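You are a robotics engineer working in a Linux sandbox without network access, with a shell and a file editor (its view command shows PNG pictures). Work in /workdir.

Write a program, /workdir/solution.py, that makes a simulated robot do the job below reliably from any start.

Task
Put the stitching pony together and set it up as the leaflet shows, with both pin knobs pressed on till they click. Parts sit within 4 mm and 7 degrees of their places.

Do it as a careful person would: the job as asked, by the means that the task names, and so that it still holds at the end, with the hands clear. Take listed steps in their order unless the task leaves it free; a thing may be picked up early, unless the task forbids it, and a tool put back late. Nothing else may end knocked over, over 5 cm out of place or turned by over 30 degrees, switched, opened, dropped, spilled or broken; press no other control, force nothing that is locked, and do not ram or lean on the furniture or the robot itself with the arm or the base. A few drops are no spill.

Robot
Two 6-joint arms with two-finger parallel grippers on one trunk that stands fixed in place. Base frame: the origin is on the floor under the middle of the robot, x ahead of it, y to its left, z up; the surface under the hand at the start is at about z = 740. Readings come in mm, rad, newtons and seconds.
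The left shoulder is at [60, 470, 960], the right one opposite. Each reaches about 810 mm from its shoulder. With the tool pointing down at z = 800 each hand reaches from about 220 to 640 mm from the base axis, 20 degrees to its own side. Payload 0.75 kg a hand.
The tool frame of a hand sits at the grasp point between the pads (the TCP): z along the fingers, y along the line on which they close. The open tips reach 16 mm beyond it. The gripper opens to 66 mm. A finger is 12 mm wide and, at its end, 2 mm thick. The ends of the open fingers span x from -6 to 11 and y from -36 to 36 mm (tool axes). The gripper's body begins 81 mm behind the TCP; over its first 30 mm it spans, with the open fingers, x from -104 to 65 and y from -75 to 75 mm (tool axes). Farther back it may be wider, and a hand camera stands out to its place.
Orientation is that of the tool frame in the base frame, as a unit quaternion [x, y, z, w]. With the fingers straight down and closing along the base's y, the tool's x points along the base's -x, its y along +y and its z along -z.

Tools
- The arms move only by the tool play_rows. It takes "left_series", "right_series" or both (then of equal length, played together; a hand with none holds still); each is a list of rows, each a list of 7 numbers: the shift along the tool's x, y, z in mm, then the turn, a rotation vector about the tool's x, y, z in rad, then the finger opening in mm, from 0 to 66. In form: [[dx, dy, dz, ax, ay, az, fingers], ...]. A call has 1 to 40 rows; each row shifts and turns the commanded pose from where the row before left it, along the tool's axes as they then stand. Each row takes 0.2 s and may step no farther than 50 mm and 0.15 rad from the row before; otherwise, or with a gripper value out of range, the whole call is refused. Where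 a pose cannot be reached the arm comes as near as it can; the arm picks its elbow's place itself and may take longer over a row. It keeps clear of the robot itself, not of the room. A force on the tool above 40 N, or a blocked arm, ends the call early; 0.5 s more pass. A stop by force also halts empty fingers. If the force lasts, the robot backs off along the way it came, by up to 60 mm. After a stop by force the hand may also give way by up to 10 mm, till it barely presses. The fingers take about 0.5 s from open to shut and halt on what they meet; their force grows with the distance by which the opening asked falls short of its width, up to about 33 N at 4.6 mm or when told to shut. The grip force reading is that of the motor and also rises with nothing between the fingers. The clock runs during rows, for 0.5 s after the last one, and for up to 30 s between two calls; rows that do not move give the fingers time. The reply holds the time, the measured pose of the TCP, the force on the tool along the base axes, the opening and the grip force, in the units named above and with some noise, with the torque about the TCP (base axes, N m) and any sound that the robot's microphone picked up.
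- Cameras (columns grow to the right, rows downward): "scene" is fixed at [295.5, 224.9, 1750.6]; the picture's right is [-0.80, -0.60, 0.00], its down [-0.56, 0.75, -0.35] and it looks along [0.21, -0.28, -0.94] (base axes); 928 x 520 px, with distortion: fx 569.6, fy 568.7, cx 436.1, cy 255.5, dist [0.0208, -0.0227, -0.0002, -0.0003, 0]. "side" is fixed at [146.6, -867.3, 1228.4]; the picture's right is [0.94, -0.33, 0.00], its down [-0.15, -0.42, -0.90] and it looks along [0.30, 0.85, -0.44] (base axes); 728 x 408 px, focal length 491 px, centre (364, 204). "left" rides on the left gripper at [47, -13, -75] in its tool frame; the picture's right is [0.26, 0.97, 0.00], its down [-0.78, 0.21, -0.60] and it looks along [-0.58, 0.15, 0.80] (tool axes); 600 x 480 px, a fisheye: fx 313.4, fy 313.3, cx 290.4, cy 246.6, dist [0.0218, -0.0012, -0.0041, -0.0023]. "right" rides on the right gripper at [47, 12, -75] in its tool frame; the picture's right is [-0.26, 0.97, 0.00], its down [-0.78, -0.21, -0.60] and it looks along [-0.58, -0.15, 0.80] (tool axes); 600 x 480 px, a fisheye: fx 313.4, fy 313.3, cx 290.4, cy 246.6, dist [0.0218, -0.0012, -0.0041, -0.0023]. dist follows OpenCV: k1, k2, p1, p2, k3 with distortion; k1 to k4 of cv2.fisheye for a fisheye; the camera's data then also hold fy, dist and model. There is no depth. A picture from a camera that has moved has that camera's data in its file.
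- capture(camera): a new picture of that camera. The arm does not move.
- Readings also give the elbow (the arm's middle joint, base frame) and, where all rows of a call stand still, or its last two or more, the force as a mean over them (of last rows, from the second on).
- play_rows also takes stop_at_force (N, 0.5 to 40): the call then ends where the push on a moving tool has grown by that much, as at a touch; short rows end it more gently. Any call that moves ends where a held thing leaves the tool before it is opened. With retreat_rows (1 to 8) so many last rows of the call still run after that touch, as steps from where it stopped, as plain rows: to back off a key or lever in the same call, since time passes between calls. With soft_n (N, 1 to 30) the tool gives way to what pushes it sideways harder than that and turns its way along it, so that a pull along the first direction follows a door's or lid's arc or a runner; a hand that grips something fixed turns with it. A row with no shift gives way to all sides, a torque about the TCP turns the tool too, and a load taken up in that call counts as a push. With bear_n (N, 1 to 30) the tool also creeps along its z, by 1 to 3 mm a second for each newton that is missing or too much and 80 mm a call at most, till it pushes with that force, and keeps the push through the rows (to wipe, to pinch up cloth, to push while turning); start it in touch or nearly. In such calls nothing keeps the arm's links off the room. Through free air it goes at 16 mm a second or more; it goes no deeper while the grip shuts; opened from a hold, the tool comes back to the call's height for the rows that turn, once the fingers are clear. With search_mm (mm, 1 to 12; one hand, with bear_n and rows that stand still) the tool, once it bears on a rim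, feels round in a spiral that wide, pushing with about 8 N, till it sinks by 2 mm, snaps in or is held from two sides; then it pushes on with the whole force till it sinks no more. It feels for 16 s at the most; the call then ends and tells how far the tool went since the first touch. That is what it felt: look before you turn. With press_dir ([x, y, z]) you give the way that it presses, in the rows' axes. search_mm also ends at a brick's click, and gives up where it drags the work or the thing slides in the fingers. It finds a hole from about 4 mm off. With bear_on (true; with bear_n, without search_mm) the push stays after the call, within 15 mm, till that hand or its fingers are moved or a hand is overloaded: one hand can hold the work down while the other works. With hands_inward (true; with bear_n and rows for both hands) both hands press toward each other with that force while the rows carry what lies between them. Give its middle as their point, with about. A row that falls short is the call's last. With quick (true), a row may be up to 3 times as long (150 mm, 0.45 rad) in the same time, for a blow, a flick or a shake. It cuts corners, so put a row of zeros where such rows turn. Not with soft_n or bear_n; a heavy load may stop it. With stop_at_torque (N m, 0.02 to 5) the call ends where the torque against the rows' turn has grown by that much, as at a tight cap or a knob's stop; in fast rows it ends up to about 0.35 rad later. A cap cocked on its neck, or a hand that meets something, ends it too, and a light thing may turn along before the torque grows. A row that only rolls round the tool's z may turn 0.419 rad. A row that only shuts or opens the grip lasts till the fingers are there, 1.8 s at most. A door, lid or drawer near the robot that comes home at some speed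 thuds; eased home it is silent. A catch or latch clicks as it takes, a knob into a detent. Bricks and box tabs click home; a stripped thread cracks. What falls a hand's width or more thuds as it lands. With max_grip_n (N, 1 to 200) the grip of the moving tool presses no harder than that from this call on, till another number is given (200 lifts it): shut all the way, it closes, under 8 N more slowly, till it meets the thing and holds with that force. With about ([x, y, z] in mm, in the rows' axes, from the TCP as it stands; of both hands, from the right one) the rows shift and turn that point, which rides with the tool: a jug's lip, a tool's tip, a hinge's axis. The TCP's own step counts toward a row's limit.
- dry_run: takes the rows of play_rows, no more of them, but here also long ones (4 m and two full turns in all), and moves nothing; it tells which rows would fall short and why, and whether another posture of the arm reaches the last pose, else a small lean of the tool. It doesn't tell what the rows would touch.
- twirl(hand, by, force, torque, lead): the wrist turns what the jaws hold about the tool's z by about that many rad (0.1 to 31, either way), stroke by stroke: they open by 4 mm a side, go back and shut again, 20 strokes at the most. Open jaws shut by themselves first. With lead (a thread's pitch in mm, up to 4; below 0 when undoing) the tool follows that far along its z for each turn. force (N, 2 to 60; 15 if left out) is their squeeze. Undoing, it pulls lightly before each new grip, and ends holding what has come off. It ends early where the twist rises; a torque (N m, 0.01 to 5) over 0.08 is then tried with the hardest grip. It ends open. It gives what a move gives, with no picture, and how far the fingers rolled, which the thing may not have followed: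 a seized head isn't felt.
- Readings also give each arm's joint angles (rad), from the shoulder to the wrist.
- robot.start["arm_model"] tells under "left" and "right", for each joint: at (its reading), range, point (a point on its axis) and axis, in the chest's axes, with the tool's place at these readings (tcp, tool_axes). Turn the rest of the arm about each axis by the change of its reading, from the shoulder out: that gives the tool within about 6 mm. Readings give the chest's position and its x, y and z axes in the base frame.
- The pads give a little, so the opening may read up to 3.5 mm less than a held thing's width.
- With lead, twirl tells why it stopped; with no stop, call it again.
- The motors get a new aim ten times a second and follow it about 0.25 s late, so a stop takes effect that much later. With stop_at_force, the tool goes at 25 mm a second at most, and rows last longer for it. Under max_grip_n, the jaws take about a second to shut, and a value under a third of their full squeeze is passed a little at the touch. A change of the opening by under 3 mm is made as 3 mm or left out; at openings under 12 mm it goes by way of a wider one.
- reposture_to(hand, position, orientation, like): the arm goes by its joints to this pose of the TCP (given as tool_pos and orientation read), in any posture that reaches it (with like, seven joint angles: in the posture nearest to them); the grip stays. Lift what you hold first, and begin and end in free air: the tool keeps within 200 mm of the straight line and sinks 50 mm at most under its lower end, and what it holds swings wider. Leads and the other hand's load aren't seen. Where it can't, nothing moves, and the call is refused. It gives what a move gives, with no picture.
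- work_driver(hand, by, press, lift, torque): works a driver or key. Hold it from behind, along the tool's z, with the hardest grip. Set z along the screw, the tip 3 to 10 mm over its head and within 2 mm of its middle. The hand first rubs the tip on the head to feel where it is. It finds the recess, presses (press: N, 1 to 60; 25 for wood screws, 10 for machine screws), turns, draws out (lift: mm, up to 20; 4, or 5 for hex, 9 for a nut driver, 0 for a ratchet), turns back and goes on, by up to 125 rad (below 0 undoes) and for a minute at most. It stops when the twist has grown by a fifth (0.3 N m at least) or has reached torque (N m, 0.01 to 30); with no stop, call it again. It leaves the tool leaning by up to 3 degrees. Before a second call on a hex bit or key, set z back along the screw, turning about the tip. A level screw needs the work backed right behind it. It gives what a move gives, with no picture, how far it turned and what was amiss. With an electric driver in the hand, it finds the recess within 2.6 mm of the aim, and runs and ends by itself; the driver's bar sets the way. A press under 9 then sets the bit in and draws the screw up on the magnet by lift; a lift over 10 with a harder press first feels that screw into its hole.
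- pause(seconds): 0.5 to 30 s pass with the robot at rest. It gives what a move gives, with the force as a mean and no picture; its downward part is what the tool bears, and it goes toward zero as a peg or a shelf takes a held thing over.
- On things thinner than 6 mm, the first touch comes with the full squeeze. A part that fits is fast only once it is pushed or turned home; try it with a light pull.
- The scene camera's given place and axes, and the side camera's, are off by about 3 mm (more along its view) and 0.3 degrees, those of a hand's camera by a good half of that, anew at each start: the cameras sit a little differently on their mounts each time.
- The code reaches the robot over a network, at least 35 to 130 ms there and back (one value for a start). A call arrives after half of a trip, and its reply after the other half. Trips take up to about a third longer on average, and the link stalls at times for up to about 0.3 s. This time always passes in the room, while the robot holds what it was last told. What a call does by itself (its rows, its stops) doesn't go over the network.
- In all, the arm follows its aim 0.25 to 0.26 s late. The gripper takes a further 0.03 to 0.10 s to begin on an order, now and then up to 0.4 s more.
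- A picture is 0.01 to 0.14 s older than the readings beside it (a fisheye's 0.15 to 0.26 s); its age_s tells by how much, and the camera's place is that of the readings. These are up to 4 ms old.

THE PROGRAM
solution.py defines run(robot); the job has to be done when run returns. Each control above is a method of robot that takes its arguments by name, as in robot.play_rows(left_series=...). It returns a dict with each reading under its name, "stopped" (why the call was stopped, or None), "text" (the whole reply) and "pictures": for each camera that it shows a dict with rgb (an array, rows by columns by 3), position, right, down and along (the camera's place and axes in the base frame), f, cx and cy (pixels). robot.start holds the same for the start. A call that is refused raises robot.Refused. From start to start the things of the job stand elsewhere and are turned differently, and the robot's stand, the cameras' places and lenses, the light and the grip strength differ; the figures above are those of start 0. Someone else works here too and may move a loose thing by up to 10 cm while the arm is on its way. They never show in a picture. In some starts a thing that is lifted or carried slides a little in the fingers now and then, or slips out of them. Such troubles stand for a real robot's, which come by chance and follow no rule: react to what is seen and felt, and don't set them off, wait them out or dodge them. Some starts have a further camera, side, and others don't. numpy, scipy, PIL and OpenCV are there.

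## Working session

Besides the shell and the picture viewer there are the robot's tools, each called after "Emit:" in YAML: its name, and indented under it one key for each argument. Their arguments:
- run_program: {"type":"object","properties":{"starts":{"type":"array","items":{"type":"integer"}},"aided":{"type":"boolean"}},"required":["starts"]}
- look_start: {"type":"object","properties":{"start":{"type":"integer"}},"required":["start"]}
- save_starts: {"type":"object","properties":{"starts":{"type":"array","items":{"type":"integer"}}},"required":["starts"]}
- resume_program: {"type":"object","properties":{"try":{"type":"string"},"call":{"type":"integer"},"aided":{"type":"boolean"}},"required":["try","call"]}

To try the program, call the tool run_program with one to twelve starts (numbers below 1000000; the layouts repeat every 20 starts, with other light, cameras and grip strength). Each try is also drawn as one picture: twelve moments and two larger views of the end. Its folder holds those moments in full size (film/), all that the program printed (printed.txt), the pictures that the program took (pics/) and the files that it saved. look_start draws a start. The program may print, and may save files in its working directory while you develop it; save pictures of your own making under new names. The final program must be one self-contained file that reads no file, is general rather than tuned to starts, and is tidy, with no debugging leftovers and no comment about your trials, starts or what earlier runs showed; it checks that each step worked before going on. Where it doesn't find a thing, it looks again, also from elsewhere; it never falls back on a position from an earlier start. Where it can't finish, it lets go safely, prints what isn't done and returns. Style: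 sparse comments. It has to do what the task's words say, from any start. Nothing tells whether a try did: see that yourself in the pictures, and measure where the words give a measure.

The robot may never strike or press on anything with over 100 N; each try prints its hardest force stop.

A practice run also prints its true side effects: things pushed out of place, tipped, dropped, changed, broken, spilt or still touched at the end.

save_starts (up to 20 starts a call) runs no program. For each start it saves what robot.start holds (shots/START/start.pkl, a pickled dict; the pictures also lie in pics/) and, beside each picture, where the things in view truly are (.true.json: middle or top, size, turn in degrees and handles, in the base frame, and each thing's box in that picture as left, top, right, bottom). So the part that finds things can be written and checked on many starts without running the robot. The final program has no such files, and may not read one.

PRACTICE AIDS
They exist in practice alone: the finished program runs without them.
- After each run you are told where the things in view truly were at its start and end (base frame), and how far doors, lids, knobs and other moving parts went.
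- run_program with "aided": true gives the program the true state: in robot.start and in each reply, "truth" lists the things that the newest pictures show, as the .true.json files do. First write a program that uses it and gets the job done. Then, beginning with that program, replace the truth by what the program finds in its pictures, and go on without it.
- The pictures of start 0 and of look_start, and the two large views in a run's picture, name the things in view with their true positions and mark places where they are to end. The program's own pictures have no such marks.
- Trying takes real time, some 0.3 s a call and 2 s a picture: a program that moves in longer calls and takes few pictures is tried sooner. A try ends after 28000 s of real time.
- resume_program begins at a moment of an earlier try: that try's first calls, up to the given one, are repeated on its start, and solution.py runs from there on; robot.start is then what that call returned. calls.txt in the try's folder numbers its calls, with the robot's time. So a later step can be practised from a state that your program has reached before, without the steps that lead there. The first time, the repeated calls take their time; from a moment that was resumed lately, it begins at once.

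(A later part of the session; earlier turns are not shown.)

```bash
cd /workdir; cat src/f_world.py
```

```text
# ---------------------------------------------------------------- the estimate of the whole scene

class Frame:
    """A pose relative to a parent frame; its error is six entries of the world's covariance."""

    def __init__(self, world, T, parent=None, shift=0., turn=0.):
        self.world, self.T, self.parent = world, T, parent
        self.slot = slice(6 * len(world.frames), 6 * len(world.frames) + 6)
        world.frames.append(self)
        world.cov = np.pad(world.cov, (0, 6))
        self.forget(spread_of(pose(), shift, turn))

    @property
    def pose(self):
        return self.T if self.parent is None else self.parent.pose @ self.T

    def own_jacobian(self):
        return np.eye(6)

    def step(self, d):
        self.T = nudge(self.T, d)

    def jacobian(self, relative_to=None):
        J = np.zeros((6, len(self.world.cov))) if self.parent is None else adjoint(inv(self.T)) @ self.parent.jacobian()
        J[:, self.slot] = self.own_jacobian()
        if relative_to is not None:
            J -= adjoint(inv(self.pose) @ relative_to.pose) @ relative_to.jacobian()
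        return J

    def doubt(self, relative_to=None):
        J = self.jacobian(relative_to)
        return J @ self.world.cov @ J.T + 1e-10 * np.eye(6)

    def forget(self, cov):
        self.world.cov[self.slot], self.world.cov[:, self.slot] = 0, 0
        self.world.cov[self.slot, self.slot] = cov

    def loosen(self, cov):
        self.world.cov[self.slot, self.slot] += cov

    def attach(self, parent, S=np.eye(4)):
        """Changes its parent, and moves its own axes by S, without moving it."""
        A = np.eye(len(self.world.cov))
        A[self.slot] = adjoint(inv(S)) @ self.jacobian(parent)
        self.T, self.parent = (self.pose if parent is None else inv(parent.pose) @ self.pose) @ S, parent
        self.world.cov = A @ self.world.cov @ A.T


class Joints(Frame):
    """The tool as the joints give it; its error lies in the joints' zeros."""

    def __init__(self, world, shoulder):
        self.q, self.zeros = np.zeros(6), np.zeros(6)
        super().__init__(world, pose(), shoulder)

    def own_jacobian(self):
        return tool_jacobian(self.q + self.zeros)

    def step(self, d):
        self.zeros = self.zeros + d
        self.T = links(self.q + self.zeros)[2]


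class Limb:
    """Where one arm and its camera truly are."""

    def __init__(self, world, hand, shoulder):
        self.hand, self.width, self.origin = hand, OPEN, shoulder
        self.shoulder = Frame(world, pose(shoulder))
        self.joints = Joints(world, self.shoulder)
        self.tool = Frame(world, pose(), self.joints)
        self.camera = Frame(world, camera_mount(hand), self.tool, (1.2, 1.2, 2.4), .14)
        self.forget()

    def forget(self):
        self.shoulder.T = pose(self.origin)
        self.shoulder.forget(spread_of(pose(), (4, 4, 1.5), (.4, .4, .05)))
        self.joints.forget(np.diag((np.array([1, .8, .8, 2.5, 2, 2.5]) * DEG) ** 2))

    def read(self, q, width):
        moved = np.abs(q - self.joints.q).max()
        self.joints.q, self.width = q, width
        self.joints.step(np.zeros(6))
        if moved > .12:
            self.tool.T = pose()
            self.tool.forget(spread_of(pose(), .3, .08))
            self.joints.loosen(np.eye(6) * (.004 * DEG) ** 2)
        else:
            self.tool.loosen(spread_of(pose(), .03 + 1.5 * moved, .01 + .4 * moved))

    def posture(self, T):
        """The joint readings at which the tool truly stands at T."""
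        return posture(inv(self.shoulder.T) @ T) - self.joints.zeros

    def tool_at(self, q):
        return self.shoulder.T @ links(q + self.joints.zeros)[2]

    def gazes(self, target, eyes, rolls):
        """Tool poses, by eye and roll, that show the target in the clear upper middle of the hand's picture."""
        mount = self.camera.T
        gaze = turn_onto(mount[:3, :3] @ unit([0, -.3, 1]), EZ)
        way = unit(target - np.atleast_2d(eyes))
        facing = spin(2, np.arctan2(way[:, 1], way[:, 0])) @ spin(1, np.arccos(way[:, 2]))
        R = facing[:, None] @ spin(2, rolls) @ gaze
        return poses(np.atleast_2d(eyes)[:, None] - R @ mount[:3, 3], R)

    def solids(self, own_camera=False, q=None):
        tool = self.tool.pose if q is None else self.tool_at(q)
        fingers = [(FINGER_SHADOWS[side], tool @ pose((0, side * self.width / 2, 0))) for side in (1, -1)]
        upper, fore, _ = links((self.joints.q if q is None else q) + self.joints.zeros)
        rest = [(PALM, tool), (FORE_LINK, self.shoulder.T @ fore), (UPPER_LINK, self.shoulder.T @ upper)]
        return fingers if own_camera else fingers + rest


class Thing(Frame):
    def __init__(self, world, kind):
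        super().__init__(world, pose())
        self.kind, self.shape, self.found, self.seat = kind, kind.shape, False, None
        self.merit, self.upset, self.doubted, self.searches, self.shunned = 0., False, False, 0, []
        self.nudged = 0

    @property
    def middle(self):
        return apply(self.pose, self.shape.middle)

    def put(self, T, parent=None, shift=4., turn=5.):
        """Sets it down at T, relative to the parent; flat on the table, it can only slide and spin."""
        self.T, self.parent, self.found = T, parent, True
        rest = resting(self.kind, T) if parent is None else None
        if rest is None:
            self.forget(spread_of(T, shift, turn, self.shape.middle))
        else:
            self.T = rest
            self.forget(spread_of(rest, (shift, shift, .3), (.2, .2, turn), self.shape.middle))

    def unseat(self):
        if self.seat:
            self.seat.thing, self.seat.clicked, self.seat = None, self.kind is not KNOB, None
        self.attach(None)

    def lose(self):
        self.unseat()
        self.found, self.upset, self.searches, self.shunned = False, True, 0, []

    def mishaps(self):
        """Ever wider doubts, for what may have befallen it since it was last seen."""
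        T, middle = self.T, self.shape.middle
        if any(self.parent is limb.tool for limb in self.world.limbs.values()):
            return [spread_of(T, (d, .1, d), (.2 + d / 5, 3 * d, .2 + d / 5), apply(inv(T), PAD)) for d in (.4, 3, 8)]
        if self.seat:
            return [spread_of(T, d / 6 + d * np.abs(self.seat.out), d / 3, middle) for d in (.2, 4, 14)]
        free = float(resting(self.kind, self.pose) is None)
        return [spread_of(T, np.array([1, 1, free]) * d, np.array([free, free, 1]) * d * 60 / self.shape.radius, middle)
                for d in (0, 3, 10)]


def resting(kind, T, height=3., tilt=3.5):
    """The pose flat on the table that is next to T, if there is one."""
    middle = kind.shape.middle
    ups = np.array([S[:3, :3] @ U[2, :3] for U in kind.rests for S in kind.alike])
    up = ups[(ups @ T[2, :3]).argmax()]
    if kind.turned and abs(up[2]) < .99:
        up = np.r_[unit(T[2, :2]) * norm(up[:2]), up[2]]
    R = turn_onto(T[:3, :3] @ up, EZ) @ T[:3, :3]
    flat = pose(apply(T, middle) - R @ middle, R)
    lift = TABLE - apply(flat, kind.shape.hull)[:, 2].min() + (kind.shape.lo[2] if up[2] > .99 else 0)
    return shifted(flat, EZ * lift) if abs(lift) < height and up @ T[2, :3] > np.cos(tilt * DEG) else None


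class Shot(View):
    """A picture together with the state of the robot when it was taken."""

    def __init__(self, world, name, picture):
        super().__init__(name, picture, world.greys.get(name))
        world.greys.setdefault(name, self.grey)
        if name not in world.cameras:
            world.cameras[name] = Frame(world, self.nominal, None, (3.5, 3.5, 6), .4)
        self.camera, self.world = world.cameras[name], world
        self.readings = {hand: (limb.joints.q, limb.width) for hand, limb in world.limbs.items()}
        self.refresh()

    def refresh(self):
        self.pose = self.camera.pose
        self.blockers = [solid for hand, limb in self.world.limbs.items() for solid in limb.solids(hand == self.name)]

    def backdrop(self):
        """Which pixels look past the table."""
        width, height = self.lens.size
        rays = self.lens.rays(grid(np.arange(1.5, height, 4), np.arange(1.5, width, 4), 0)[:, 1::-1]) @ self.pose[:3, :3].T
        spots = self.pose[:3, 3] + rays * (self.pose[2, 3] - TABLE) / np.maximum(-rays[:, 2:], 1e-3)
        off = np.uint8(self.world.inset(spots) < 0).reshape(len(np.arange(1.5, height, 4)), -1)
        return cv2.resize(off, (width, height), interpolation=cv2.INTER_NEAREST) > 0

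    def bare(self, spots):
        """The chance that the bare table shows at these points; nan where they are out of view."""
        P = apply(inv(self.pose), spots)
        uv = self.lens.project(P)
        return np.where(self.lens.sees(uv) & (P[..., 2] > 10), self.chance(BENCH, uv) + self.chance(CREAM, uv), np.nan)


class World:
    def __init__(self, shoulders):
        self.frames, self.cov, self.greys, self.things = [], np.zeros((0, 0)), {}, []
        self.edge = np.array([200., 0.])
        self.limbs = {hand: Limb(self, hand, shoulders[hand]) for hand in HANDS}
        self.cameras = {hand: limb.camera for hand, limb in self.limbs.items()}

    def add(self, kind):
        self.things.append(Thing(self, kind))
        return self.things[-1]

    def inset(self, P):
        """How far points lie within the part of the table that is in use."""
        x, y = P[..., 0], P[..., 1]
        return np.minimum(np.minimum(x - self.edge[0] - self.edge[1] * y, 1000 - x), 780 - np.abs(y))

    def bodies(self, without=()):
        return [(t.shape, t.pose) for t in self.things if t.found and t not in without]

    def correct(self, frame, reference, X, H, g=np.zeros(6)):
        """Takes in that the frame was measured at X from the reference, with information H and gradient g there."""
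        taken = np.zeros(len(self.cov))
        for _ in range(3):
            J = frame.jacobian(reference)
            gain = self.cov @ J.T @ np.linalg.inv(np.eye(6) + H @ J @ self.cov @ J.T)
            now = frame.pose if reference is None else inv(reference.pose) @ frame.pose
            change = gain @ (g + H @ (between(now, X) + J @ taken)) - taken
            taken += change
            for f in self.frames:
                f.step(change[f.slot])
            if np.abs(change).max() < .2:
                break
        self.cov -= gain @ H @ J @ self.cov
        self.cov = (self.cov + self.cov.T) / 2

    def recall(self, readings):
        for hand, (q, width) in readings.items():
            self.limbs[hand].read(q, width)

    def haze(self, shot, thing, cov):
        """How far (px) the thing may be from where it is expected in the shot; None if it is out of view."""
        X = inv(shot.pose) @ thing.pose
        P = thing.shape.face[:60]
        P = P[shot.lens.sees(shot.lens.project(apply(X, P)))]
        if len(P) < 6:
            return None
        rays = P[::6] - inv(X)[:3, 3]
        levers, sight = np.array([np.c_[np.eye(3), -skew(p)] for p in P[::6]]), unit(rays)[:, :, None]
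        levers -= sight * (sight.transpose(0, 2, 1) @ levers)
        return np.sqrt(np.einsum('nij,jk,nik->n', levers, cov, levers).max()) * shot.lens.f[0] / norm(rays).mean()

    def match_colours(self, shot, thing, cov, haze):
        T, shape = thing.pose, thing.shape
        evidence, stiffness = Evidence(shot, thing.kind, self.bodies([thing]), 1 + haze / 25), np.linalg.inv(cov)

        def score(Ts):
            D = inv(T) @ Ts
            d = np.c_[D[:, :3, 3], Rotation.from_matrix(D[:, :3, :3]).as_rotvec()]
            return evidence.score(Ts, 500) - shape.area / 1500 * ((d @ stiffness) * d).sum(1)
        trials = scatter(np.tile(T, (300, 1, 1)), cov, 1.2)
        return climb(score, trials[np.argsort(-score(trials))[:3]], lambda Ts, s: scatter(Ts, cov, .8 * s), 12)[0][0]

    def measure(self, shot, thing, extra=0.):
        """Fits one thing in a shot, about where it may be; None if too little of it can be seen."""
        shot.refresh()
        T, cov = thing.pose, thing.doubt(shot.camera) + extra
        haze, guess, reach = self.haze(shot, thing, cov), None, 2 * cov
        if haze is None:
            return None
        if haze > 9 and STEEL not in thing.kind.mats:
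            guess, size = self.match_colours(shot, thing, cov, haze), thing.shape.radius
            rough = spread_of(guess, 2.5 + size / 30, 1 + 200 / size, thing.shape.middle)
            reach = np.linalg.inv(np.linalg.inv(rough) + np.linalg.inv(2 * cov))
        fit = Fit(thing.shape, T, cov, [shot], self.bodies([thing]), guess, reach)
        if fit.points < 8:
            return None
        d = between(T, fit.T)
        fit.surprise = np.sqrt(d @ np.linalg.solve(cov, d))
        return fit

    def track(self, shot, thing, doubts=(0.,), enough=.55):
        """Follows a thing in a shot, with the first of the doubts that explains it well; gives the fit or None."""
        best = None
        for k, extra in enumerate(doubts):
            fit = self.measure(shot, thing, extra)
            if fit is None:
                break
            fit.extra, fit.level = extra, k
            fit.good = fit.share > enough + .06 * k and fit.hits > 6 + k * thing.shape.radius / 3 and fit.surprise < 5.5
            if best is None or fit.good and fit.share > best.share + .1 * (best.surprise < 5.5):
                best = fit
            if best.good and best.share > .74:
                break
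        if best and best.good:
            thing.loosen(best.extra)
            self.correct(thing, shot.camera, inv(shot.pose) @ best.T, best.H, best.g)
            shot.refresh()
        return best

    def presence(self, shot, thing):
        """How well the pixels at which a thing should show have its colour; nan if it is mostly hidden."""
        bodies, eye = [(thing.shape, thing.pose)] + self.bodies([thing]), shot.pose[:3, 3]
        P = apply(thing.pose, thing.shape.face[:120] - 1.5 * thing.shape.face_normal[:120])
        uv = shot.lens.project(apply(inv(shot.pose), P))
        _, who, mat = cast(bodies + shot.blockers, eye, unit(P - eye))
        own = (who == 0) & (mat != CREAM) & (mat != STEEL) & shot.lens.sees(uv)
        return shot.chance(mat[own], uv[own]).mean() if own.mean() > .33 else np.nan

    def fit_fingers(self, shot):
        """Finds how the camera sits on the hand from the open fingers in its picture."""
        limb = self.limbs[shot.name]
        blades = Shape(*[Piece(FINGERS[s].pieces[0].verts + (0, s * limb.width / 2, 0), BLACK) for s in (1, -1)])
        blades.rank[blades.points[:, 2] < -28] = np.inf
        shot.refresh()
        shot.blockers = []
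        fit = Fit(blades, limb.tool.pose, limb.tool.doubt(limb.camera), [shot], [])
        if fit.share > .4:
            self.correct(limb.tool, limb.camera, inv(shot.pose) @ fit.T, fit.H, fit.g)
        shot.refresh()
        return fit
```

```bash
cd /workdir; cat src/h_arm.py src/i_plan.py
```

```text
# ---------------------------------------------------------------- moving the arms

class Trouble(Exception):
    """A step did not go as planned."""


def softness(q):
    """How far gravity draws each joint from its aim, and how far friction lets it trail."""
    _, fore, tool = links(q)
    outward = np.stack([np.cos(q[..., 0]), np.sin(q[..., 0]), 0 * q[..., 0]], -1)
    elbow, arm, hand = ((v * outward).sum(-1) for v in (fore[..., :3, 3], fore[..., :3, 2], tool[..., :3, 2]))
    shoulder_load, elbow_load = .0012 * elbow + .195 * arm + .035 * hand, .195 * arm + .035 * hand
    roll_load = .2 * np.cross(tool[..., :3, 2], fore[..., :3, 2])[..., 2]
    pitch_load = .2 * (fore[..., :3, :3] @ spin(2, q[..., 3]) @ spin(1, q[..., 4]))[..., 2, 0] * -1
    none = 0 * elbow
    sag = np.stack([none, 48 * shoulder_load, 40 * elbow_load, 50 * roll_load, 27 * pitch_load + 1.5, none], -1)
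    drag = np.stack([none + 2.2, 4 + 25 * np.abs(shoulder_load), 4 + 20 * np.abs(elbow_load), none + 3, none + 3.3, none + 2.8], -1)
    return sag / 1000, drag / 1000


class Arm:
    def __init__(self, rig, hand):
        self.rig, self.hand, self.limb = rig, hand, rig.scene.limbs[hand]
        self.sign = np.array([-1, 1, 1, -1, 1, -1]) if hand == 'left' else np.ones(6)
        self.opening, self.aim, self.held, self.hold, self.goal = OPEN, None, None, 0., None
        self.way, self.learnt = np.zeros(6), np.zeros((2, 6))

    @property
    def q(self):
        return self.limb.joints.q

    @property
    def tool(self):
        return self.limb.tool.pose

    def read(self, reply):
        """The angle readings are coarse; the tool's position reading sharpens them."""
        q = np.delete(reply[self.hand + '_joint angles'], 2) * self.sign
        T = pose(reply[self.hand + '_tool_pos'] - self.limb.origin,
                 Rotation.from_quat(reply[self.hand + '_orientation']).as_matrix())
        weight = np.repeat([1 / .05, 1 / .0008], 3)
        A = tool_jacobian(q) * weight[:, None]
        q = q + np.linalg.solve(A.T @ A + np.eye(6) / .0006 ** 2, A.T @ (between(links(q)[2], T) * weight))
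        self.limb.read(q, reply[self.hand + '_gripper_width'])
        self.force = np.array(reply[self.hand + '_contact_force'])

    def holds(self):
        return self.held and self.limb.width > self.hold * .6 - 1

    def lag(self, q, way):
        sag, drag = softness(q)
        return sag - way * drag + (1 - way) / 2 * self.learnt[0] + (1 + way) / 2 * self.learnt[1]

    def learn(self, moved, rate):
        miss = self.q - self.aim - self.lag(self.q, self.way)
        for row, side in zip(self.learnt, (self.way < -.9, self.way > .9)):
            row[:] = np.clip(row + rate * miss * (moved & side), -.01, .01)

    def synchronise(self):
        """Makes the commanded pose a known one again."""
        self.aim, self.way = self.q - self.lag(self.q, 0.), np.zeros(6)
        T = links(self.aim)[2]
        try:
            self.rig.take(self.rig.robot.reposture_to(
                hand=self.hand, position=(T[:3, 3] + self.limb.origin).tolist(),
                orientation=Rotation.from_matrix(T[:3, :3]).as_quat().tolist(),
                like=np.insert(self.aim * self.sign, 2, 0).tolist()))
        except self.rig.robot.Refused:
            pass

    def play(self, aims, still=0, **options):
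        """One row for each of the aims, or more where they lie far apart."""
        fine = [self.aim]
        for aim in aims:
            d = between(*links([fine[-1], aim])[2])
            fine += list(np.linspace(fine[-1], aim, int(max(norm(d[:3]) / 46, norm(d[3:]) / .14)) + 2)[1:])
        fine += fine[-1:] * still
        for first in range(0, len(fine) - 1, 40):
            Ts = links(fine[first:first + 41])[2]
            rows = [[*between(A, B).tolist(), float(self.opening)] for A, B in zip(Ts, Ts[1:])]
            reply = self.rig.take(self.rig.robot.play_rows(**{self.hand + '_series': rows}, **options))
            self.aim, self.rig.stirred = fine[first:first + 41][-1], still < 2
            if reply['stopped']:
                self.aim = self.q.copy()
                self.synchronise()
                raise Trouble(reply['stopped'])
            if 'out of reach' in reply['text']:
                self.aim = self.q - self.lag(self.q, self.way)
                self.synchronise()
                raise Trouble('the %s arm was held back' % self.hand)

    def grip(self, opening, **options):
        self.opening = opening
        self.play([], 2, **options)

    def follow(self, postures, still=0):
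        """Passes through the postures, aiming beyond each by what gravity and friction will take."""
        ways = []
        for step in np.diff([self.q, *postures], axis=0):
            self.way = np.clip(self.way + step / .002, -1, 1)
            ways.append(self.way)
        self.play(postures - self.lag(np.array(postures), np.array(ways)), still)

    def travel(self, corners, pace=1., still=2):
        """Along straight lines in joint space, easing in and out."""
        corners = np.array([self.q, *corners])
        fine = np.vstack([np.linspace(a, b, 30, endpoint=False) for a, b in zip(corners, corners[1:])] + [corners[-1]])
        Ts = links(fine)[2]
        turn = np.arccos(np.clip(((Ts[1:, :3, :3] * Ts[:-1, :3, :3]).sum((1, 2)) - 1) / 2, -1, 1))
        effort = np.max([norm(np.diff(Ts[:, :3, 3], axis=0)) / 42, turn / .13, np.abs(np.diff(fine, axis=0)).max(1) / .2], 0)
        way = np.r_[0, np.cumsum(effort + 1e-9)] / pace
        count = int(np.ceil(way[-1] + 1.6))
        speed = np.minimum(np.minimum(np.arange(1, count + 1), np.arange(count, 0, -1) - .4) / 1.8, 1)
        marks = np.cumsum(speed) / speed.sum() * way[-1]
        self.follow(np.array([np.interp(marks, way, column) for column in fine.T]).T, still)
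        self.learn(np.abs(corners[-1] - corners[-2]) > .03, .3)
        note('travel', self.hand, 'miss', (self.q - corners[-1]) * 1000)

    def posture(self, T):
        """The joints for a tool pose, by way of what the pictures have told about the arm as it stands."""
        return self.limb.posture(T @ inv(self.limb.tool.T))

    def glide(self, T, stride=8., still=0):
        """Moves the tool along a straight line."""
        d = between(self.tool, T)
        count = int(max(norm(d[:3]), 150 * norm(d[3:])) / stride) + 1
        postures = np.array([self.posture(blend(self.tool, T, (k + 1) / count)) for k in range(count)])
        if slack(postures).min() < -.06 or np.abs(np.diff([self.q, *postures], axis=0)).max() > .5:
            raise Trouble('the %s arm does not reach' % self.hand)
        self.follow(postures, still)

    def press(self, T, point, force):
        """Leans with a force on what a point of the tool touches when the tool is at T."""
        q, f = self.posture(T), T[:3, :3].T @ force
        torque = tool_jacobian(q).T @ np.r_[f, np.cross(point, f)]
        self.way = np.clip(torque / 500, -1, 1)
        self.play(np.linspace(self.aim, q - self.lag(q, self.way) + COMPLIANCE * torque, 4)[1:], 1)

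    def miss(self, T, point):
        """How far a point of the tool is from where it would be at T."""
        return apply(self.tool, point) - apply(T, point)

    def settle(self, T, point=TIP, within=.6, axis=None, tries=6):
        """Edges the tool to T until a point of it is there; along the axis, less care is needed."""
        for k in range(tries + 1):
            miss = self.miss(T, point)
            if axis is not None:
                miss = miss - .6 * axis * (axis @ miss)
            note('  settle', k, self.miss(T, point), angle(inv(T) @ self.tool) / DEG, (self.q - self.posture(T)) * 1000)
            if k == tries or norm(miss) < within + .06 * k and angle(inv(T) @ self.tool) < 1.2 * DEG:
                return norm(miss)
            q = self.posture(T)
            gap = q - self.q
            move = np.abs(gap) > np.where(gap * self.way > 0, .0005, [.0008, .0008, .001, .004, .002, .008])
            self.way = np.where(move, np.sign(gap), self.way)
            self.play([np.where(move, q - self.lag(q, self.way), self.aim)])
            self.learn(move, .6)


class Rig:
    """The robot, with the estimate of the scene that its readings and pictures feed."""

    def __init__(self, robot):
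        self.robot, start = robot, robot.start
        chest = np.round(start['chest position'])
        self.scene = Scene({hand: chest + start['arm_model'][hand]['point'][1] for hand in HANDS})
        self.arms = {hand: Arm(self, hand) for hand in HANDS}
        self.fixed_cameras = [name for name in start['pictures'] if name not in HANDS]
        self.clicked, self.stirred = False, False
        self.take(start)

    def take(self, reply):
        for arm in self.arms.values():
            arm.read(reply)
        self.clicked |= bool(re.search('heard:.*(snap|click)', reply.get('text') or ''))
        return reply

    def shoot(self, name):
        if self.stirred:
            self.stirred = False
            self.take(self.robot.pause(seconds=.5))
        return Shot(self.scene, name, self.robot.capture(camera=name)['pictures'][name])

    def other(self, arm):
        return self.arms[HANDS[arm.hand == HANDS[0]]]
# ---------------------------------------------------------------- planning

HOP = 4.
BACK_OFF = 40.
NUDGE_OPENING = 8.


def inverses(Ts):
    R = Ts[..., :3, :3].swapaxes(-1, -2)
    return poses(-(R @ Ts[..., :3, 3:])[..., 0], R)


def gaps(a, Ts, b, T, limit):
    """The distance, up to a limit, of shape a at each of many poses from shape b at T."""
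    X = inv(T) @ Ts
    pairs, near, out = ((a, b, X), (b, a, inverses(X))), True, np.full(len(X), float(limit))
    for one, other, Y in pairs:
        apart = np.abs(Y[:, :3, :3] @ one.middle + Y[:, :3, 3] - other.middle)
        near = near & (apart < (np.abs(Y[:, :3, :3]) @ (one.hi - one.lo) + other.hi - other.lo) / 2 + limit).all(1)
    near = np.flatnonzero(near)
    for one, other, Y in pairs if len(near) else ():
        P = one.skin @ Y[near, :3, :3].transpose(0, 2, 1) + Y[near, None, :3, 3]
        i, j = np.nonzero(((P > other.lo - limit) & (P < other.hi + limit)).all(-1))
        np.minimum.at(out, near[i], other.distance(P[i, j]))
    return out


def heights(shape, Ts):
    return (Ts[..., 2, :3] @ shape.hull.T).min(-1) + Ts[..., 2, 3] - TABLE


def finger_poses(tools, opening):
    return [(FINGERS[side], tools @ poses(np.multiply.outer(opening, EY * side / 2), np.zeros(np.shape(opening) + (1, 1)) + np.eye(3)))
            for side in (1, -1)]


class Room:
    """What an arm and its load have to keep clear of."""

    def __init__(self, scene, without=(), extra=(), filled=()):
        self.extra = list(extra)
        self.bodies = scene.bodies(without) + self.extra + [(seat.kind.shape, seat.place()) for seat in filled]
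        self.clutter = np.vstack([scene.clutter + EZ * z for z in (3, 14)])

    def gap(self, shape, Ts, limit, more=()):
        out = np.minimum(heights(shape, Ts), limit)
        for body, T in self.bodies + list(more):
            out = np.minimum(out, gaps(shape, Ts, body, T, limit))
        for k in np.flatnonzero(heights(shape, Ts) < 18 + limit) if len(self.clutter) else ():
            near = self.clutter[norm(self.clutter - apply(Ts[k], shape.middle)) < shape.radius + limit]
            if len(near):
                out[k] = min(out[k], shape.distance(apply(inv(Ts[k]), near)).min())
        return out

    def arm_gap(self, limb, q, opening, limit):
        """Clearance at each posture; the fingers may come closer to things than the rest."""
        upper, fore, tools = (limb.shoulder.T @ T for T in links(q + limb.joints.zeros))
        fixed = [(PLATFORM, pose())]
        return np.min([self.gap(shape, Ts, limit, fixed) for shape, Ts in finger_poses(tools, opening)] + [
            self.gap(PALM, tools, limit + 3, fixed) - 3, self.gap(FORE_LINK, fore, limit + 10, fixed) - 10] + [
            gaps(UPPER_LINK, upper, shape, T, limit + 10) - 10 for shape, T in self.extra] + [trunk_gap(limb.origin, q)], 0)


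class Grasps:
    """Ways to pinch a thing: tool poses in its frame, their widths and drawbacks, and the clearance that they need."""

    def __init__(self, T, width, cost, margin=-1.5):
        self.T, self.width, self.cost, self.margin = np.array(T), np.array(width), np.array(cost), margin


@functools.cache
def all_grasps(kind, frail=False):
    """The sound grasps of a kind, or those by the very tips that just serve to fetch it from afar."""
    rows, spots = [], grid((-1, 3, 7), 0, (13, 16, 19)) if frail else grid(3, 0, (3, 12))
    for axis, width, middles in kind.pinches:
        for y, a, spot in itertools.product((axis, -axis), np.arange(48) * np.pi / 24, spots):
            z = rot(axis * a) @ np.roll(axis, 1)
            R = np.c_[np.cross(y, z), y, z]
            rows += [(pose(middle - R @ spot, R), width) for middle in middles]
    G, width, shape = np.array([row[0] for row in rows]), np.array([row[1] for row in rows]), kind.shape
    pad = grid((-1, 3, 7), (-1, 1), (-4, 2, 7, 11, 15))[None].repeat(len(G), 0)
    pad[:, :, 1] *= width[:, None] / 2 - (1.2 if frail else 2.2)
    pad = pad @ G[:, :3, :3].transpose(0, 2, 1) + G[:, None, :3, 3]
    cover = (shape.distance(pad.reshape(-1, 3)) < 0).reshape(len(G), -1).mean(1)
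    keep = (cover > (.12 if frail else .3)) & (gaps(PALM, G, shape, pose(), 8) > 6)
    for back in (0, 15, 30):
        for finger_shape, Ts in finger_poses(G @ pose(-EZ * back), width + 3):
            keep[keep] = gaps(finger_shape, Ts[keep], shape, pose(), 1) > 0
    lever = norm(G[:, :3, :3] @ [3, 0, 7] + G[:, :3, 3] - shape.centre)
    return Grasps(G[keep], width[keep], ((2.5 + 6 * frail) * (1 - cover) ** 2 + (lever / 70) ** 2)[keep], .5 if frail else 1.5)


def strain(q, least=.02):
    """The cost of postures near the limits, the stretched elbow and the straight wrist."""
    room = slack(q)
    cost = (np.maximum(.8 - q[..., 2], 0) * 3) ** 2 + (np.maximum(.55 - q[..., 4], 0) * 4) ** 2 + np.maximum(.2 - room, 0) * 4
    return np.where(room > least, cost, np.inf)


class Station:
    """A pose of a thing, with the cost there of each hand, symmetry and grasp."""

    def __init__(self, scene, kind, T, room, way=EZ * 30, spare=7., charge=0., seat=None, short=0., grasps=None):
        self.scene, self.kind, self.T, self.room, self.way, self.spare = scene, kind, T, room, way, spare
        self.charge, self.seat, self.short, self.grasps = charge, seat, short, grasps or all_grasps(kind)
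        self.margin, self.least = self.grasps.margin, .005 + self.grasps.margin / 100
        self.opening = np.minimum(self.grasps.width + 2 * spare, OPEN)
        tools = (T @ kind.alike)[:, None] @ self.grasps.T
        self.cost = np.full((2,) + tools.shape[:2], np.inf, np.float32)
        self.checked = np.zeros(self.cost.shape, bool)
        low = np.min([heights(shape, Ts) for shape, Ts in finger_poses(tools, self.opening)], 0)
        able = (low > self.margin) & (heights(PALM, tools) > self.margin + 3) & (tools[..., 2, 2] < .32 - self.least)
        for h, limb in enumerate(scene.limbs.values()):
            near = able & (norm(tools[..., :3, 3] - HAND_LENGTH * tools[..., :3, 2] - limb.origin) < 615)
            cost = np.max([strain(limb.posture(Ts), self.least) for Ts in self.stops(tools[near])[:3]], 0)
            self.cost[h][near] = cost + .25 * (1 + tools[near][:, 2, 2])

    def stops(self, tools):
        return [tools, tools @ pose(-EZ * BACK_OFF), pose(self.way) @ tools, pose(self.way / 2) @ tools]

    def twin(self, h, g):
        """The symmetry of the thing that suits a hand and grasp best."""
        return self.kind.alike[self.cost[h, :, g].argmin()]

    def held_as(self, grasp, width, hand):
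        """This station for one grasp that a hand already has; None if it can't be served so."""
        own = Station(self.scene, self.kind, self.T, self.room, self.way, self.spare, self.charge, self.seat, self.short,
                      Grasps([grasp], [width], [0.]))
        own.cost[1 - HANDS.index(hand)] = np.inf
        return own if own.best() else None

    def best(self):
        """The cheapest hand and grasp that is free of collisions, or None."""
        while np.isfinite(self.cost).any():
            h, _, g = np.unravel_index((self.cost + self.grasps.cost).argmin(), self.cost.shape)
            if not self.check(h, g, self.grasps.cost):
                return h, g
        return None

    def price(self):
        best = self.best()
        return self.cost[best[0], :, best[1]].min() + self.grasps.cost[best[1]] if best else np.inf

    def check(self, h, g, rest):
        """Tests for collisions the most promising untested entries, if this one is among them."""
        if self.checked[h, self.cost[h, :, g].argmin(), g]:
            return False
        total = np.where(self.checked[h], np.inf, self.cost[h] + rest)
        total[self.cost[h, :, g].argmin(), g] = -1
        best = np.argsort(total, axis=None)[:30]
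        s, g = np.unravel_index(best[np.isfinite(total.ravel()[best])], total.shape)
        limb, gap = self.scene.limbs[HANDS[h]], np.full(len(s), 8.)
        for k, Ts in enumerate(self.stops(self.T @ self.kind.alike[s] @ self.grasps.T[g])):
            i = np.flatnonzero(gap > self.margin)
            opening = (self.opening if k < 2 else self.grasps.width)[g[i]]
            if len(i):
                gap[i] = np.minimum(gap[i], self.room.arm_gap(limb, limb.posture(Ts[i]), opening, 8))
        self.cost[h, s, g] += np.where(gap > self.margin, (8 - gap) ** 2 / 14, np.inf)
        self.checked[h, s, g] = True
        return True


class Hop:
    """One hand takes a thing from one station to another."""

    def __init__(self, start, end, h, g, cost):
        self.start, self.end, self.hand, self.cost = start, end, HANDS[h], cost
        self.grasp, self.width, self.opening = start.twin(h, g) @ start.grasps.T[g], start.grasps.width[g], start.opening[g]


def chain(start, goals, relays=(), most=3, ceiling=np.inf, direct=True):
    """The cheapest series of hops from the start to one of the goals, set down at relays in between."""
    stations = [start, *goals, *relays]
    C = np.array([s.cost.min(1).ravel() for s in stations])
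    own = np.tile(start.grasps.cost, 2).astype(np.float32) + HOP
    charge = np.float32([s.charge for s in stations])
    final = np.where([s in goals for s in stations], charge, np.inf).astype(np.float32)
    for _ in range(400):
        U, V = [final], []
        for level in range(most):
            if level == most - 1 and not direct:
                U[-1][np.isfinite(final)] = np.inf
            V.append((C + U[-1][:, None]).min(0) + own)
            U.append(np.minimum(final, np.r_[np.inf, ((C + V[-1]).min(1) + charge)[1:]].astype(np.float32)))
        cost = (C[0] + V[-1]).min() + start.charge
        if not cost < ceiling:
            return None
        hops, s, sure = [], 0, True
        for level in reversed(range(most)):
            k = (C[s] + V[level]).argmin()
            t = (C[:, k] + U[level]).argmin()
            h, g = divmod(k, len(own) // 2)
            for i, rest in ((s, V[level]), (t, C[s] + own)):
                if stations[i].check(h, g, rest.reshape(2, -1)[h]):
                    C[i], sure = stations[i].cost.min(1).ravel(), False
            hops.append(Hop(stations[s], stations[t], h, g, cost))
            s = t
            if stations[t] in goals:
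                break
        if sure:
            return hops
    return None


def free_places(scene, kind, room, rests):
    """Poses on free parts of the table in which a thing can be set down, each with a charge for its risks."""
    cell = 4.
    free = np.uint8(scene.inset(grid(np.arange(0, 1000, cell), np.arange(-800, 800, cell), 0)) > 20).reshape(250, 400)
    for shape, T in room.bodies:
        cv2.fillConvexPoly(free, cv2.convexHull(np.int32(apply(T, shape.hull)[:, 1::-1] / cell + (200, 0))), 0)
    free[tuple(np.int32(scene.unsafe[:, :2] / cell + (0, 200)).T)] = 0
    space = cv2.distanceTransform(cv2.erode(free, np.ones((2, 2), np.uint8)), cv2.DIST_L2, 5) * cell
    wobble = np.array([min((.3 / tipping(kind.shape, T)) ** 2, 20) for T in rests])
    k = RNG.choice(len(rests), 5000, p=1 / (1 + wobble) / (1 / (1 + wobble)).sum())
    Ts = poses(RNG.uniform((250, -520, TABLE), (640, 520, TABLE), (len(k), 3)), spin(2, RNG.uniform(0, 7, len(k)))) @ rests[k]
    P = np.int32((kind.shape.skin[::3] @ Ts[:, :3, :3].transpose(0, 2, 1) + Ts[:, None, :3, 3])[..., :2] / cell) + (0, 200)
    clear = space[P[..., 0], P[..., 1]].min(1)
    fit = np.flatnonzero(clear > RNG.uniform(10, 35, len(k)))
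    fit = fit[np.argsort(np.abs(Ts[fit, 1, 3]) / 500 + RNG.uniform(0, 1, len(fit)))]
    return Ts[fit], wobble[k[fit]] + 12 / clear[fit] + 20 / scene.inset(Ts[fit, :3, 3])


def relay_stations(scene, kind, room):
    Ts, charges = free_places(scene, kind, room, np.array([T for T in kind.rests if not kind.turned or abs(T[2, 2]) > .99]))
    count = int(np.clip(4e5 / len(kind.alike) / len(all_grasps(kind).T), 40, 260))
    slots = [seat for seat in rack_seats(scene.rack) if seat.kind is kind and scene.rack.found]
    beside = [(shape, T) for shape, T in room.bodies if shape is not RACK.shape]
    slots = [seat for seat in slots if all(gaps(kind.shape, seat.place()[None], *body, 12)[0] > 10 for body in beside)]
    return [Station(scene, kind, T, room, charge=charge) for T, charge in zip(Ts[:count], charges)] + [
        seat_station(scene, seat, room, charge=3 + abs(seat.T[0, 3]) / 50) for seat in slots]


def seat_station(scene, seat, room, short=0., charge=0.):
    return Station(scene, seat.kind, seat.place(short), room, seat.outward * (seat.travel + 10 - short), 3., charge, seat, short)


def tipping(shape, T):
    """The tilt at which a thing at rest falls over."""
    foot, centre = apply(T, shape.hull), apply(T, shape.centre)
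    foot = cv2.convexHull(np.float32(foot[foot[:, 2] < foot[:, 2].min() + .05, :2]))
    return max(np.arctan2(cv2.pointPolygonTest(foot, (float(centre[0]), float(centre[1])), True), centre[2]), .01)
```

```bash
cd /workdir; cat src/j_route.py src/k_look.py
```

```text
# ---------------------------------------------------------------- ways, viewpoints and touches

def route(room, limb, a, b, opening, load=None, margin=24.):
    """The corners of a clear way from posture a to posture b, with a load (shape, pose in the tool) or none."""
    def clearance(Q):
        gap = room.arm_gap(limb, Q, opening, margin)
        return gap if load is None else np.minimum(gap, room.gap(load[0], limb.tool_at(Q) @ load[1], margin, [(PLATFORM, pose())]))

    def marks(Q):
        return (limb.tool_at(Q)[:, :3] @ np.array([[0, 0, 1e2, -1e2], [1e2, -1e2, 0, 0], [0, 0, 0, 0], [1, 1, 1, 1]])).reshape(len(Q), -1) / 2

    def clear(u, v):
        Q = np.linspace(u, v, int(norm(np.diff(marks(np.linspace(u, v, 9)), axis=0)).sum() / 14) + 3)[1:-1]
        need = np.minimum((spare + .2 * norm(marks(Q)[:, None] - marks(ends))).min(1), margin)
        return all((clearance(Q[k::3]) >= need[k::3] - 1e-6).all() for k in range(min(3, len(Q))))

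    ends = np.array([a, b])
    spare = clearance(ends) - 2
    if clear(a, b):
        return [b]
    raised = []
    for T in limb.tool_at(ends):
        inward = unit((limb.origin - T[:3, 3]) * [1, 1, 0])
        raised += [limb.posture(shifted(T, EZ * up + inward * pull - T[:3, 2] * back)) for up, pull, back in (
            (0, 0, 45), (50, 0, 0), (30, 0, 80), (120, 0, 0), (110, 80, 0), (200, 60, 0), (230, 160, 0))]
    raised = np.array(raised + [PARK[limb.hand]])
    pairs = raised[RNG.integers(len(raised), size=(2, 40))]
    mixed = pairs[0] + (pairs[1] - pairs[0]) * RNG.uniform(size=(40, 6)) + RNG.normal(size=(40, 6)) * .1
    nodes = np.vstack([raised, mixed])
    nodes = nodes[slack(nodes) > 0]
    nodes = np.vstack([ends, nodes[clearance(nodes) >= np.minimum(spare.min() + 8, margin) - 1e-6]])
    length, tested = norm((nodes[:, None] - nodes) * [3, 3, 2, 1, 1, .7]) + .25, set()
    for _ in range(120):
        before = dijkstra(length, indices=0, return_predecessors=True)[1]
        if before[1] < 0:
            break
        path = [1]
        while path[0]:
            path.insert(0, before[path[0]])
        for i, j in zip(path, path[1:]):
            if (i, j) not in tested and not clear(nodes[i], nodes[j]):
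                length[i, j] = length[j, i] = 0
                break
            tested.add((i, j))
        else:
            return list(nodes[path[1:]])
    return None


def vantages(room, limb, watched, blockers, across=None, near=None, far=1.):
    """Postures, best first, from which a hand's camera sees the watched points, if it can at right angles to across."""
    target = watched.mean(0)
    spots = grid(np.array([170, 230, 310]) * far, np.arange(24) * np.pi / 12, np.array([12, 25, 40, 60]) * DEG)
    ways = (spin(2, spots[:, 1]) @ spin(1, -spots[:, 2]))[:, :, 0]
    eyes = target + ways * spots[:, :1]
    Q = limb.posture(limb.gazes(target, eyes, np.arange(12) * np.pi / 6))
    cost = .5 * strain(Q) + .15 * norm(Q - (limb.joints.q if near is None else near)) + (spots[:, :1] / 250) ** 2
    cost += 0 if across is None else 4 * (ways @ across)[:, None] ** 2
    for k in np.flatnonzero(np.isfinite(cost).any(1)):
        cost[k] += 6 * (cast(blockers, eyes[k], unit(watched - eyes[k]))[0] < norm(watched - eyes[k])).mean()
    order = np.argsort(cost, axis=None)[:np.isfinite(cost).sum()]
    for first in range(0, len(order), 40):
        some = Q.reshape(-1, 6)[order[first:first + 40]]
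        yield from some[room.arm_gap(limb, some, OPEN, 30) > 28]


def efforts(room, limb, Ts, shifts, opening, cost, count):
    """Adds to the cost of tool poses that of moving through the shifts; only so many of the best are kept."""
    Q = np.array([limb.posture(poses(Ts[:, :3, 3] + shift, Ts[:, :3, :3])) for shift in shifts])
    cost = cost + strain(Q, -.005).max(0) + 2 * norm(Q[0] - Q[-1])
    best = np.argsort(cost)[:min(np.isfinite(cost).sum(), count)]
    gap = np.zeros(len(Ts))
    if len(best):
        gap[best] = np.min([room.arm_gap(limb, q[best], opening, 8) for q in Q], 0)
    return np.where(gap > 1, cost + (8 - gap) ** 2 / 14, np.inf)


def hand_gap(thing, Ts, opening):
    return np.min([gaps(shape, Us, thing.shape, thing.pose, 8) for shape, Us in finger_poses(Ts, opening) + [(PALM, Ts)]], 0)


def random_turns(count):
    return Rotation.from_quat(RNG.normal(size=(count, 4))).as_matrix()


def touches(thing, room, limb, spot, way, opening, travel):
    """The best tool pose, and its cost, in which the fingertips press on a spot of a thing and can follow it."""
    R = random_turns(12000)
    R = R[(R[:, :, 2] @ way > .15) & (R[:, 2, 2] < .1)][:2500]
    if opening:
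        y = unit(np.cross(way, np.cross(R[:, :, 1], way)))
        x = unit(np.cross(y, R[:, :, 2]))
        R = np.stack([x, y, np.cross(x, y)], -1)
    for aside, a, b in itertools.product((np.eye(3) - np.outer(way, way)) * 2.8, (1, -1), (1, -1)):
        R = R[thing.shape.distance(apply(inv(thing.pose), spot + a * aside + b * R[:, :, 1] * opening / 2 + 3 * way)) < 0]
    if not len(R):
        return None, np.inf
    Ts = poses(spot - (R @ tip_corner(way @ R)[:, :, None])[..., 0], R)
    cost = efforts(room, limb, Ts, np.outer([-16, 0, travel], way), opening, 1.5 * (1 - R[:, :, 2] @ way) ** 2, 150)
    able = np.flatnonzero(np.isfinite(cost))
    gap = hand_gap(thing, pose(-5 * way) @ Ts[able], opening)
    cost[able] += np.where(gap > 1.7, np.maximum(4 - gap, 0) ** 2 / 2, np.inf)
    return Ts[cost.argmin()], cost.min()


def tip_corner(way):
    """The point of the fingertips that leads in a direction given in the tool's axes."""
    return TIP + EX * 5.15 * np.clip(10 * way[..., :1], -1, 1)


def nudges(thing, room, limb, count=4000):
    """Ways to move a thing over the table with the fingers at its side: tool poses, shifts, costs, and its end poses."""
    shape, T = thing.shape, thing.pose
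    spots, ways = apply(T, shape.face), -shape.face_normal @ T[:3, :3].T * [1, 1, 0]
    spots[:, 2] = np.maximum(spots[:, 2] - 8, TABLE + 4)
    fit = norm(ways) > .8
    for aside in (-6, 6):
        fit &= shape.distance(apply(inv(T), spots + 5 * ways + aside * np.cross(EZ, ways) + EZ * 6)) < 0
    k = RNG.choice(np.flatnonzero(fit), count) if fit.any() else np.zeros(0, int)
    spots, noise = spots[k], RNG.normal(size=(3, len(k), 3))
    ways = unit(ways[k] + noise[0] * [.25, .25, 0])
    z = unit(noise[1] * .4 + unit(thing.middle - limb.origin) - EZ)
    y = unit(np.cross(z, ways * RNG.choice([1, -1], (len(k), 1))) + noise[2] * .2)
    x = unit(np.cross(y, z))
    R = np.stack([x, np.cross(z, x), z], -1)
    Ts = poses(spots - R @ TIP, R)
    fit = np.flatnonzero((z[:, 2] < -.4) & (slack(limb.posture(poses(Ts[:, :3, 3] - 12 * ways, R))) > 0))[:900]
    Ts, spots, ways = Ts[fit], spots[fit], ways[fit]
    shifts = ways * RNG.uniform(20, 75, (len(fit), 1))
    hook, close = np.zeros(len(Ts)), np.arange(len(Ts))
    for _ in range(7):
        close = close[hand_gap(thing, Ts[close], NUDGE_OPENING) < 0]
        Ts[close, :3, 3] -= 4 * ways[close]
        hook[close] += 4
    cost = np.where(hook < 26, (hook / 18) ** 2, np.inf)
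    ends, middle = np.tile(T, (len(Ts), 1, 1)), apply(T, shape.centre)
    lever, gyration = spots - middle, np.mean(norm((apply(T, shape.face) - middle)[:, :2])) ** 2
    for _ in range(5):
        turn = spin(2, np.cross(lever, shifts)[:, 2] / 5 / (gyration + norm(lever[:, :2]) ** 2))
        ends = poses(spots + shifts / 5 - (turn @ spots[:, :, None])[..., 0], turn) @ ends
        spots, lever = spots + shifts / 5, (turn @ lever[:, :, None])[..., 0]
        able = np.flatnonzero(np.isfinite(cost))
        cost[able[~keeps_clear(thing, room, ends[able])]] = np.inf
    cost = efforts(room, limb, Ts, [-7 * ways, 0, shifts / 2, shifts], NUDGE_OPENING, cost, 400)
    return [a[np.isfinite(cost)] for a in (Ts, shifts, cost, ends)]


def keeps_clear(thing, room, Ts):
    """Whether a thing, moved over the table to each of the poses, is clear of the others or no nearer to them than now."""
    gap = room.gap(thing.shape, pose(EZ * 6) @ np.r_[thing.pose[None], Ts], 5)
    return gap[1:] > gap[0] - 1
# ---------------------------------------------------------------- getting about and looking

TOUR = [((390, 130, 1070), (480, 0), -40), ((320, 120, 1050), (340, 40), 0), ((400, 340, 1060), (430, 300), -90),
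        ((520, 230, 1070), (630, 110), 20), ((520, 430, 1040), (500, 170), -120), ((280, 340, 1020), (500, 150), -20)]


class Watcher(Rig):
    def room(self, arm, extra=()):
        return Room(self.scene, [arm.held], self.other(arm).limb.solids() + list(extra))

    def go(self, arm, q):
        """Takes an arm to a posture by a clear way; False if there is none."""
        load = arm.held and (arm.held.shape, arm.held.T)
        opening = arm.limb.width if arm.held else max(arm.opening, arm.limb.width)
        for margin in (24, 12, 5) if slack(q) > -.04 else ():
            corners = route(self.room(arm), arm.limb, arm.q, q, opening, load, margin)
            if corners:
                arm.travel(corners, (.7 if arm.held else 1) * (.6 if margin < 20 else 1))
                return True
        return False

    def reach(self, arm, T):
        if not self.go(arm, arm.posture(T)):
            raise Trouble('no clear way for the %s arm' % arm.hand)

    def park(self, *arms):
        for arm in arms or list(self.arms.values()) * 2:
            if np.abs(arm.q - PARK[arm.hand]).max() > .1:
                self.go(arm, PARK[arm.hand])

    def tour(self, raised=0.):
        """Pictures of the whole table, from the fixed cameras and from both hands."""
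        self.park()
        shots = [self.shoot(name) for name in self.fixed_cameras]
        for hand, arm in self.arms.items():
            side, arm.opening = np.array([1, 1 if hand == 'left' else -1, 1]), OPEN
            for eye, target, heading in TOUR:
                Ts = arm.limb.gazes(np.r_[target, TABLE] * side, eye * side + EZ * raised, np.arange(36) * np.pi / 18)[0]
                Q = arm.limb.posture(Ts)
                q = Q[np.argmax(-Ts[:, :3, 0] @ (rz(heading * DEG)[:, 0] * side) - 10 * (slack(Q) < 0))]
                if self.room(arm).arm_gap(arm.limb, q[None], OPEN, 25)[0] > 20 and self.go(arm, q):
                    shots.append(self.shoot(hand))
            self.park(arm)
        return shots

    def survey(self):
        for arm in sorted(self.arms.values(), key=lambda arm: -arm.tool[2, 3]):
            arm.synchronise()
            arm.travel([arm.posture(shifted(arm.tool, EZ * max(0, 1010 - arm.tool[2, 3]))), PARK[arm.hand]])
        for raised in (0, 30, 60):
            shots = self.tour(raised)
            if self.scene.calibrate(shots):
                self.scene.chart(shots)
                return True
        return False

    def look(self, name, things, shot=None, sure=()):
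        """Takes a picture and follows the things in it; gives those that were seen."""
        shot, seen = shot or self.shoot(name), []
        for thing in dict.fromkeys(things):
            note(before := thing.pose)
            fit = self.scene.track(shot, thing, thing.mishaps()[:1 if thing in sure else None])
            note('    look', name, thing.kind.name, fit and (fit.good, fit.level, fit.share, int(fit.points), fit.surprise), between(before, thing.pose) * np.repeat([1, 1 / DEG], 3))
            seen += [thing] if fit and fit.good else []
        note(shot)
        return seen

    def watch(self, cameras, things):
        """Follows things with several cameras; what one has seen, the next only refines."""
        seen = []
        for name in cameras:
            seen += self.look(name, things, sure=seen)
        return seen

    def peer(self, arm, watched, things=(), keep_off=(), **wishes):
        """Brings an empty hand to where its camera sees the watched points; False if it can't."""
        arm.opening = OPEN
        blockers = self.scene.bodies(things) + self.other(arm).limb.solids()
        places = vantages(self.room(arm, keep_off), arm.limb, watched, blockers, **wishes)
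        return any(self.go(arm, q) for q in itertools.islice(places, 4))

    def nearest(self, spot):
        return sorted(self.arms.values(), key=lambda arm: norm(arm.limb.origin - spot))

    def examine(self, thing, arm=None, near=None, views=1):
        """Has a hand look at a thing from nearby, from other sides if need be; None if that shows nothing sure."""
        arm, sight, seen, marks = arm or self.nearest(thing.middle)[0], None, 0, []
        self.park(self.other(arm))
        for _ in range(views + 1):
            if seen < views and self.peer(arm, apply(thing.pose, thing.shape.face[:16]), [thing], across=sight, near=near):
                shot = self.shoot(arm.hand)
                seen += thing in self.look(arm.hand, [self.scene.base, thing.parent or thing, thing], shot)
                marks.append(self.scene.presence(shot, thing))
                sight = unit(thing.middle - shot.pose[:3, 3])
        return True if seen else False if np.isfinite(marks).any() and np.nanmax(marks) < .4 else None

    def confirm(self, thing, arm=None, **wishes):
        """Examines a thing, and gives it up for lost if it isn't seen; one in its seat only if it is clearly gone."""
        there = self.examine(thing, arm, **wishes)
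        if there is False or not (there or thing.seat or thing.searches):
            thing.lose()
        return thing.found

    def glance(self):
        """Checks in the fixed pictures that things are still where they were."""
        shots = [self.shoot(name) for name in self.fixed_cameras]
        for thing in [self.scene.base, self.scene.rack, self.scene.tray] + self.scene.parts:
            marks = [self.scene.presence(shot, thing) for shot in shots if thing.found]
            if np.isfinite(marks).any() and np.nanmax(marks) < .3 and not thing.doubted:
                note('MISSING', thing.kind.name, marks)
                thing.doubted = True
                self.confirm(thing)

    def find_again(self, thing):
        """Searches for a thing round where it last was, and then all over the table."""
        scene, last = self.scene, thing.middle
        self.park()
        shots = [self.shoot(name) for name in self.fixed_cameras]
        hint = scene.seek(thing, shots, last, 140, True, .3) or scene.seek(thing, shots, anyhow=True, enough=.45)
        spot, thing.found, sight = thing.middle if hint else np.r_[last[:2], TABLE + 20], False, None
        note('HINT', thing.kind.name, hint, thing.merit, spot)
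        for arm in self.nearest(spot)[:1] * 2 + self.nearest(spot)[1:]:
            self.park(self.other(arm))
            unknown = [(UNKNOWN, pose(np.r_[spot[:2], TABLE]))]
            if self.peer(arm, spot + grid((-25, 25), (-25, 25), 0), keep_off=unknown, across=sight, far=1.3):
                shots.append(self.shoot(arm.hand))
                self.look(arm.hand, [scene.base] * scene.base.found, shots[-1])
                sight = unit(spot - shots[-1].pose[:3, 3])
        thing.found = hint
        if not scene.seek(thing, shots, spot, 140, True, .58):
            note('TOUR', thing.kind.name, thing.merit)
            shots += self.tour(20)
            any(scene.seek(thing, shots, anyhow=anyhow, enough=enough) for anyhow, enough in ((False, .6), (True, .55), (True, .4)))
        note('FOUND', thing.kind.name, thing.found, thing.merit, thing.middle, thing.pose[2, :3])
        thing.searches += 1
```

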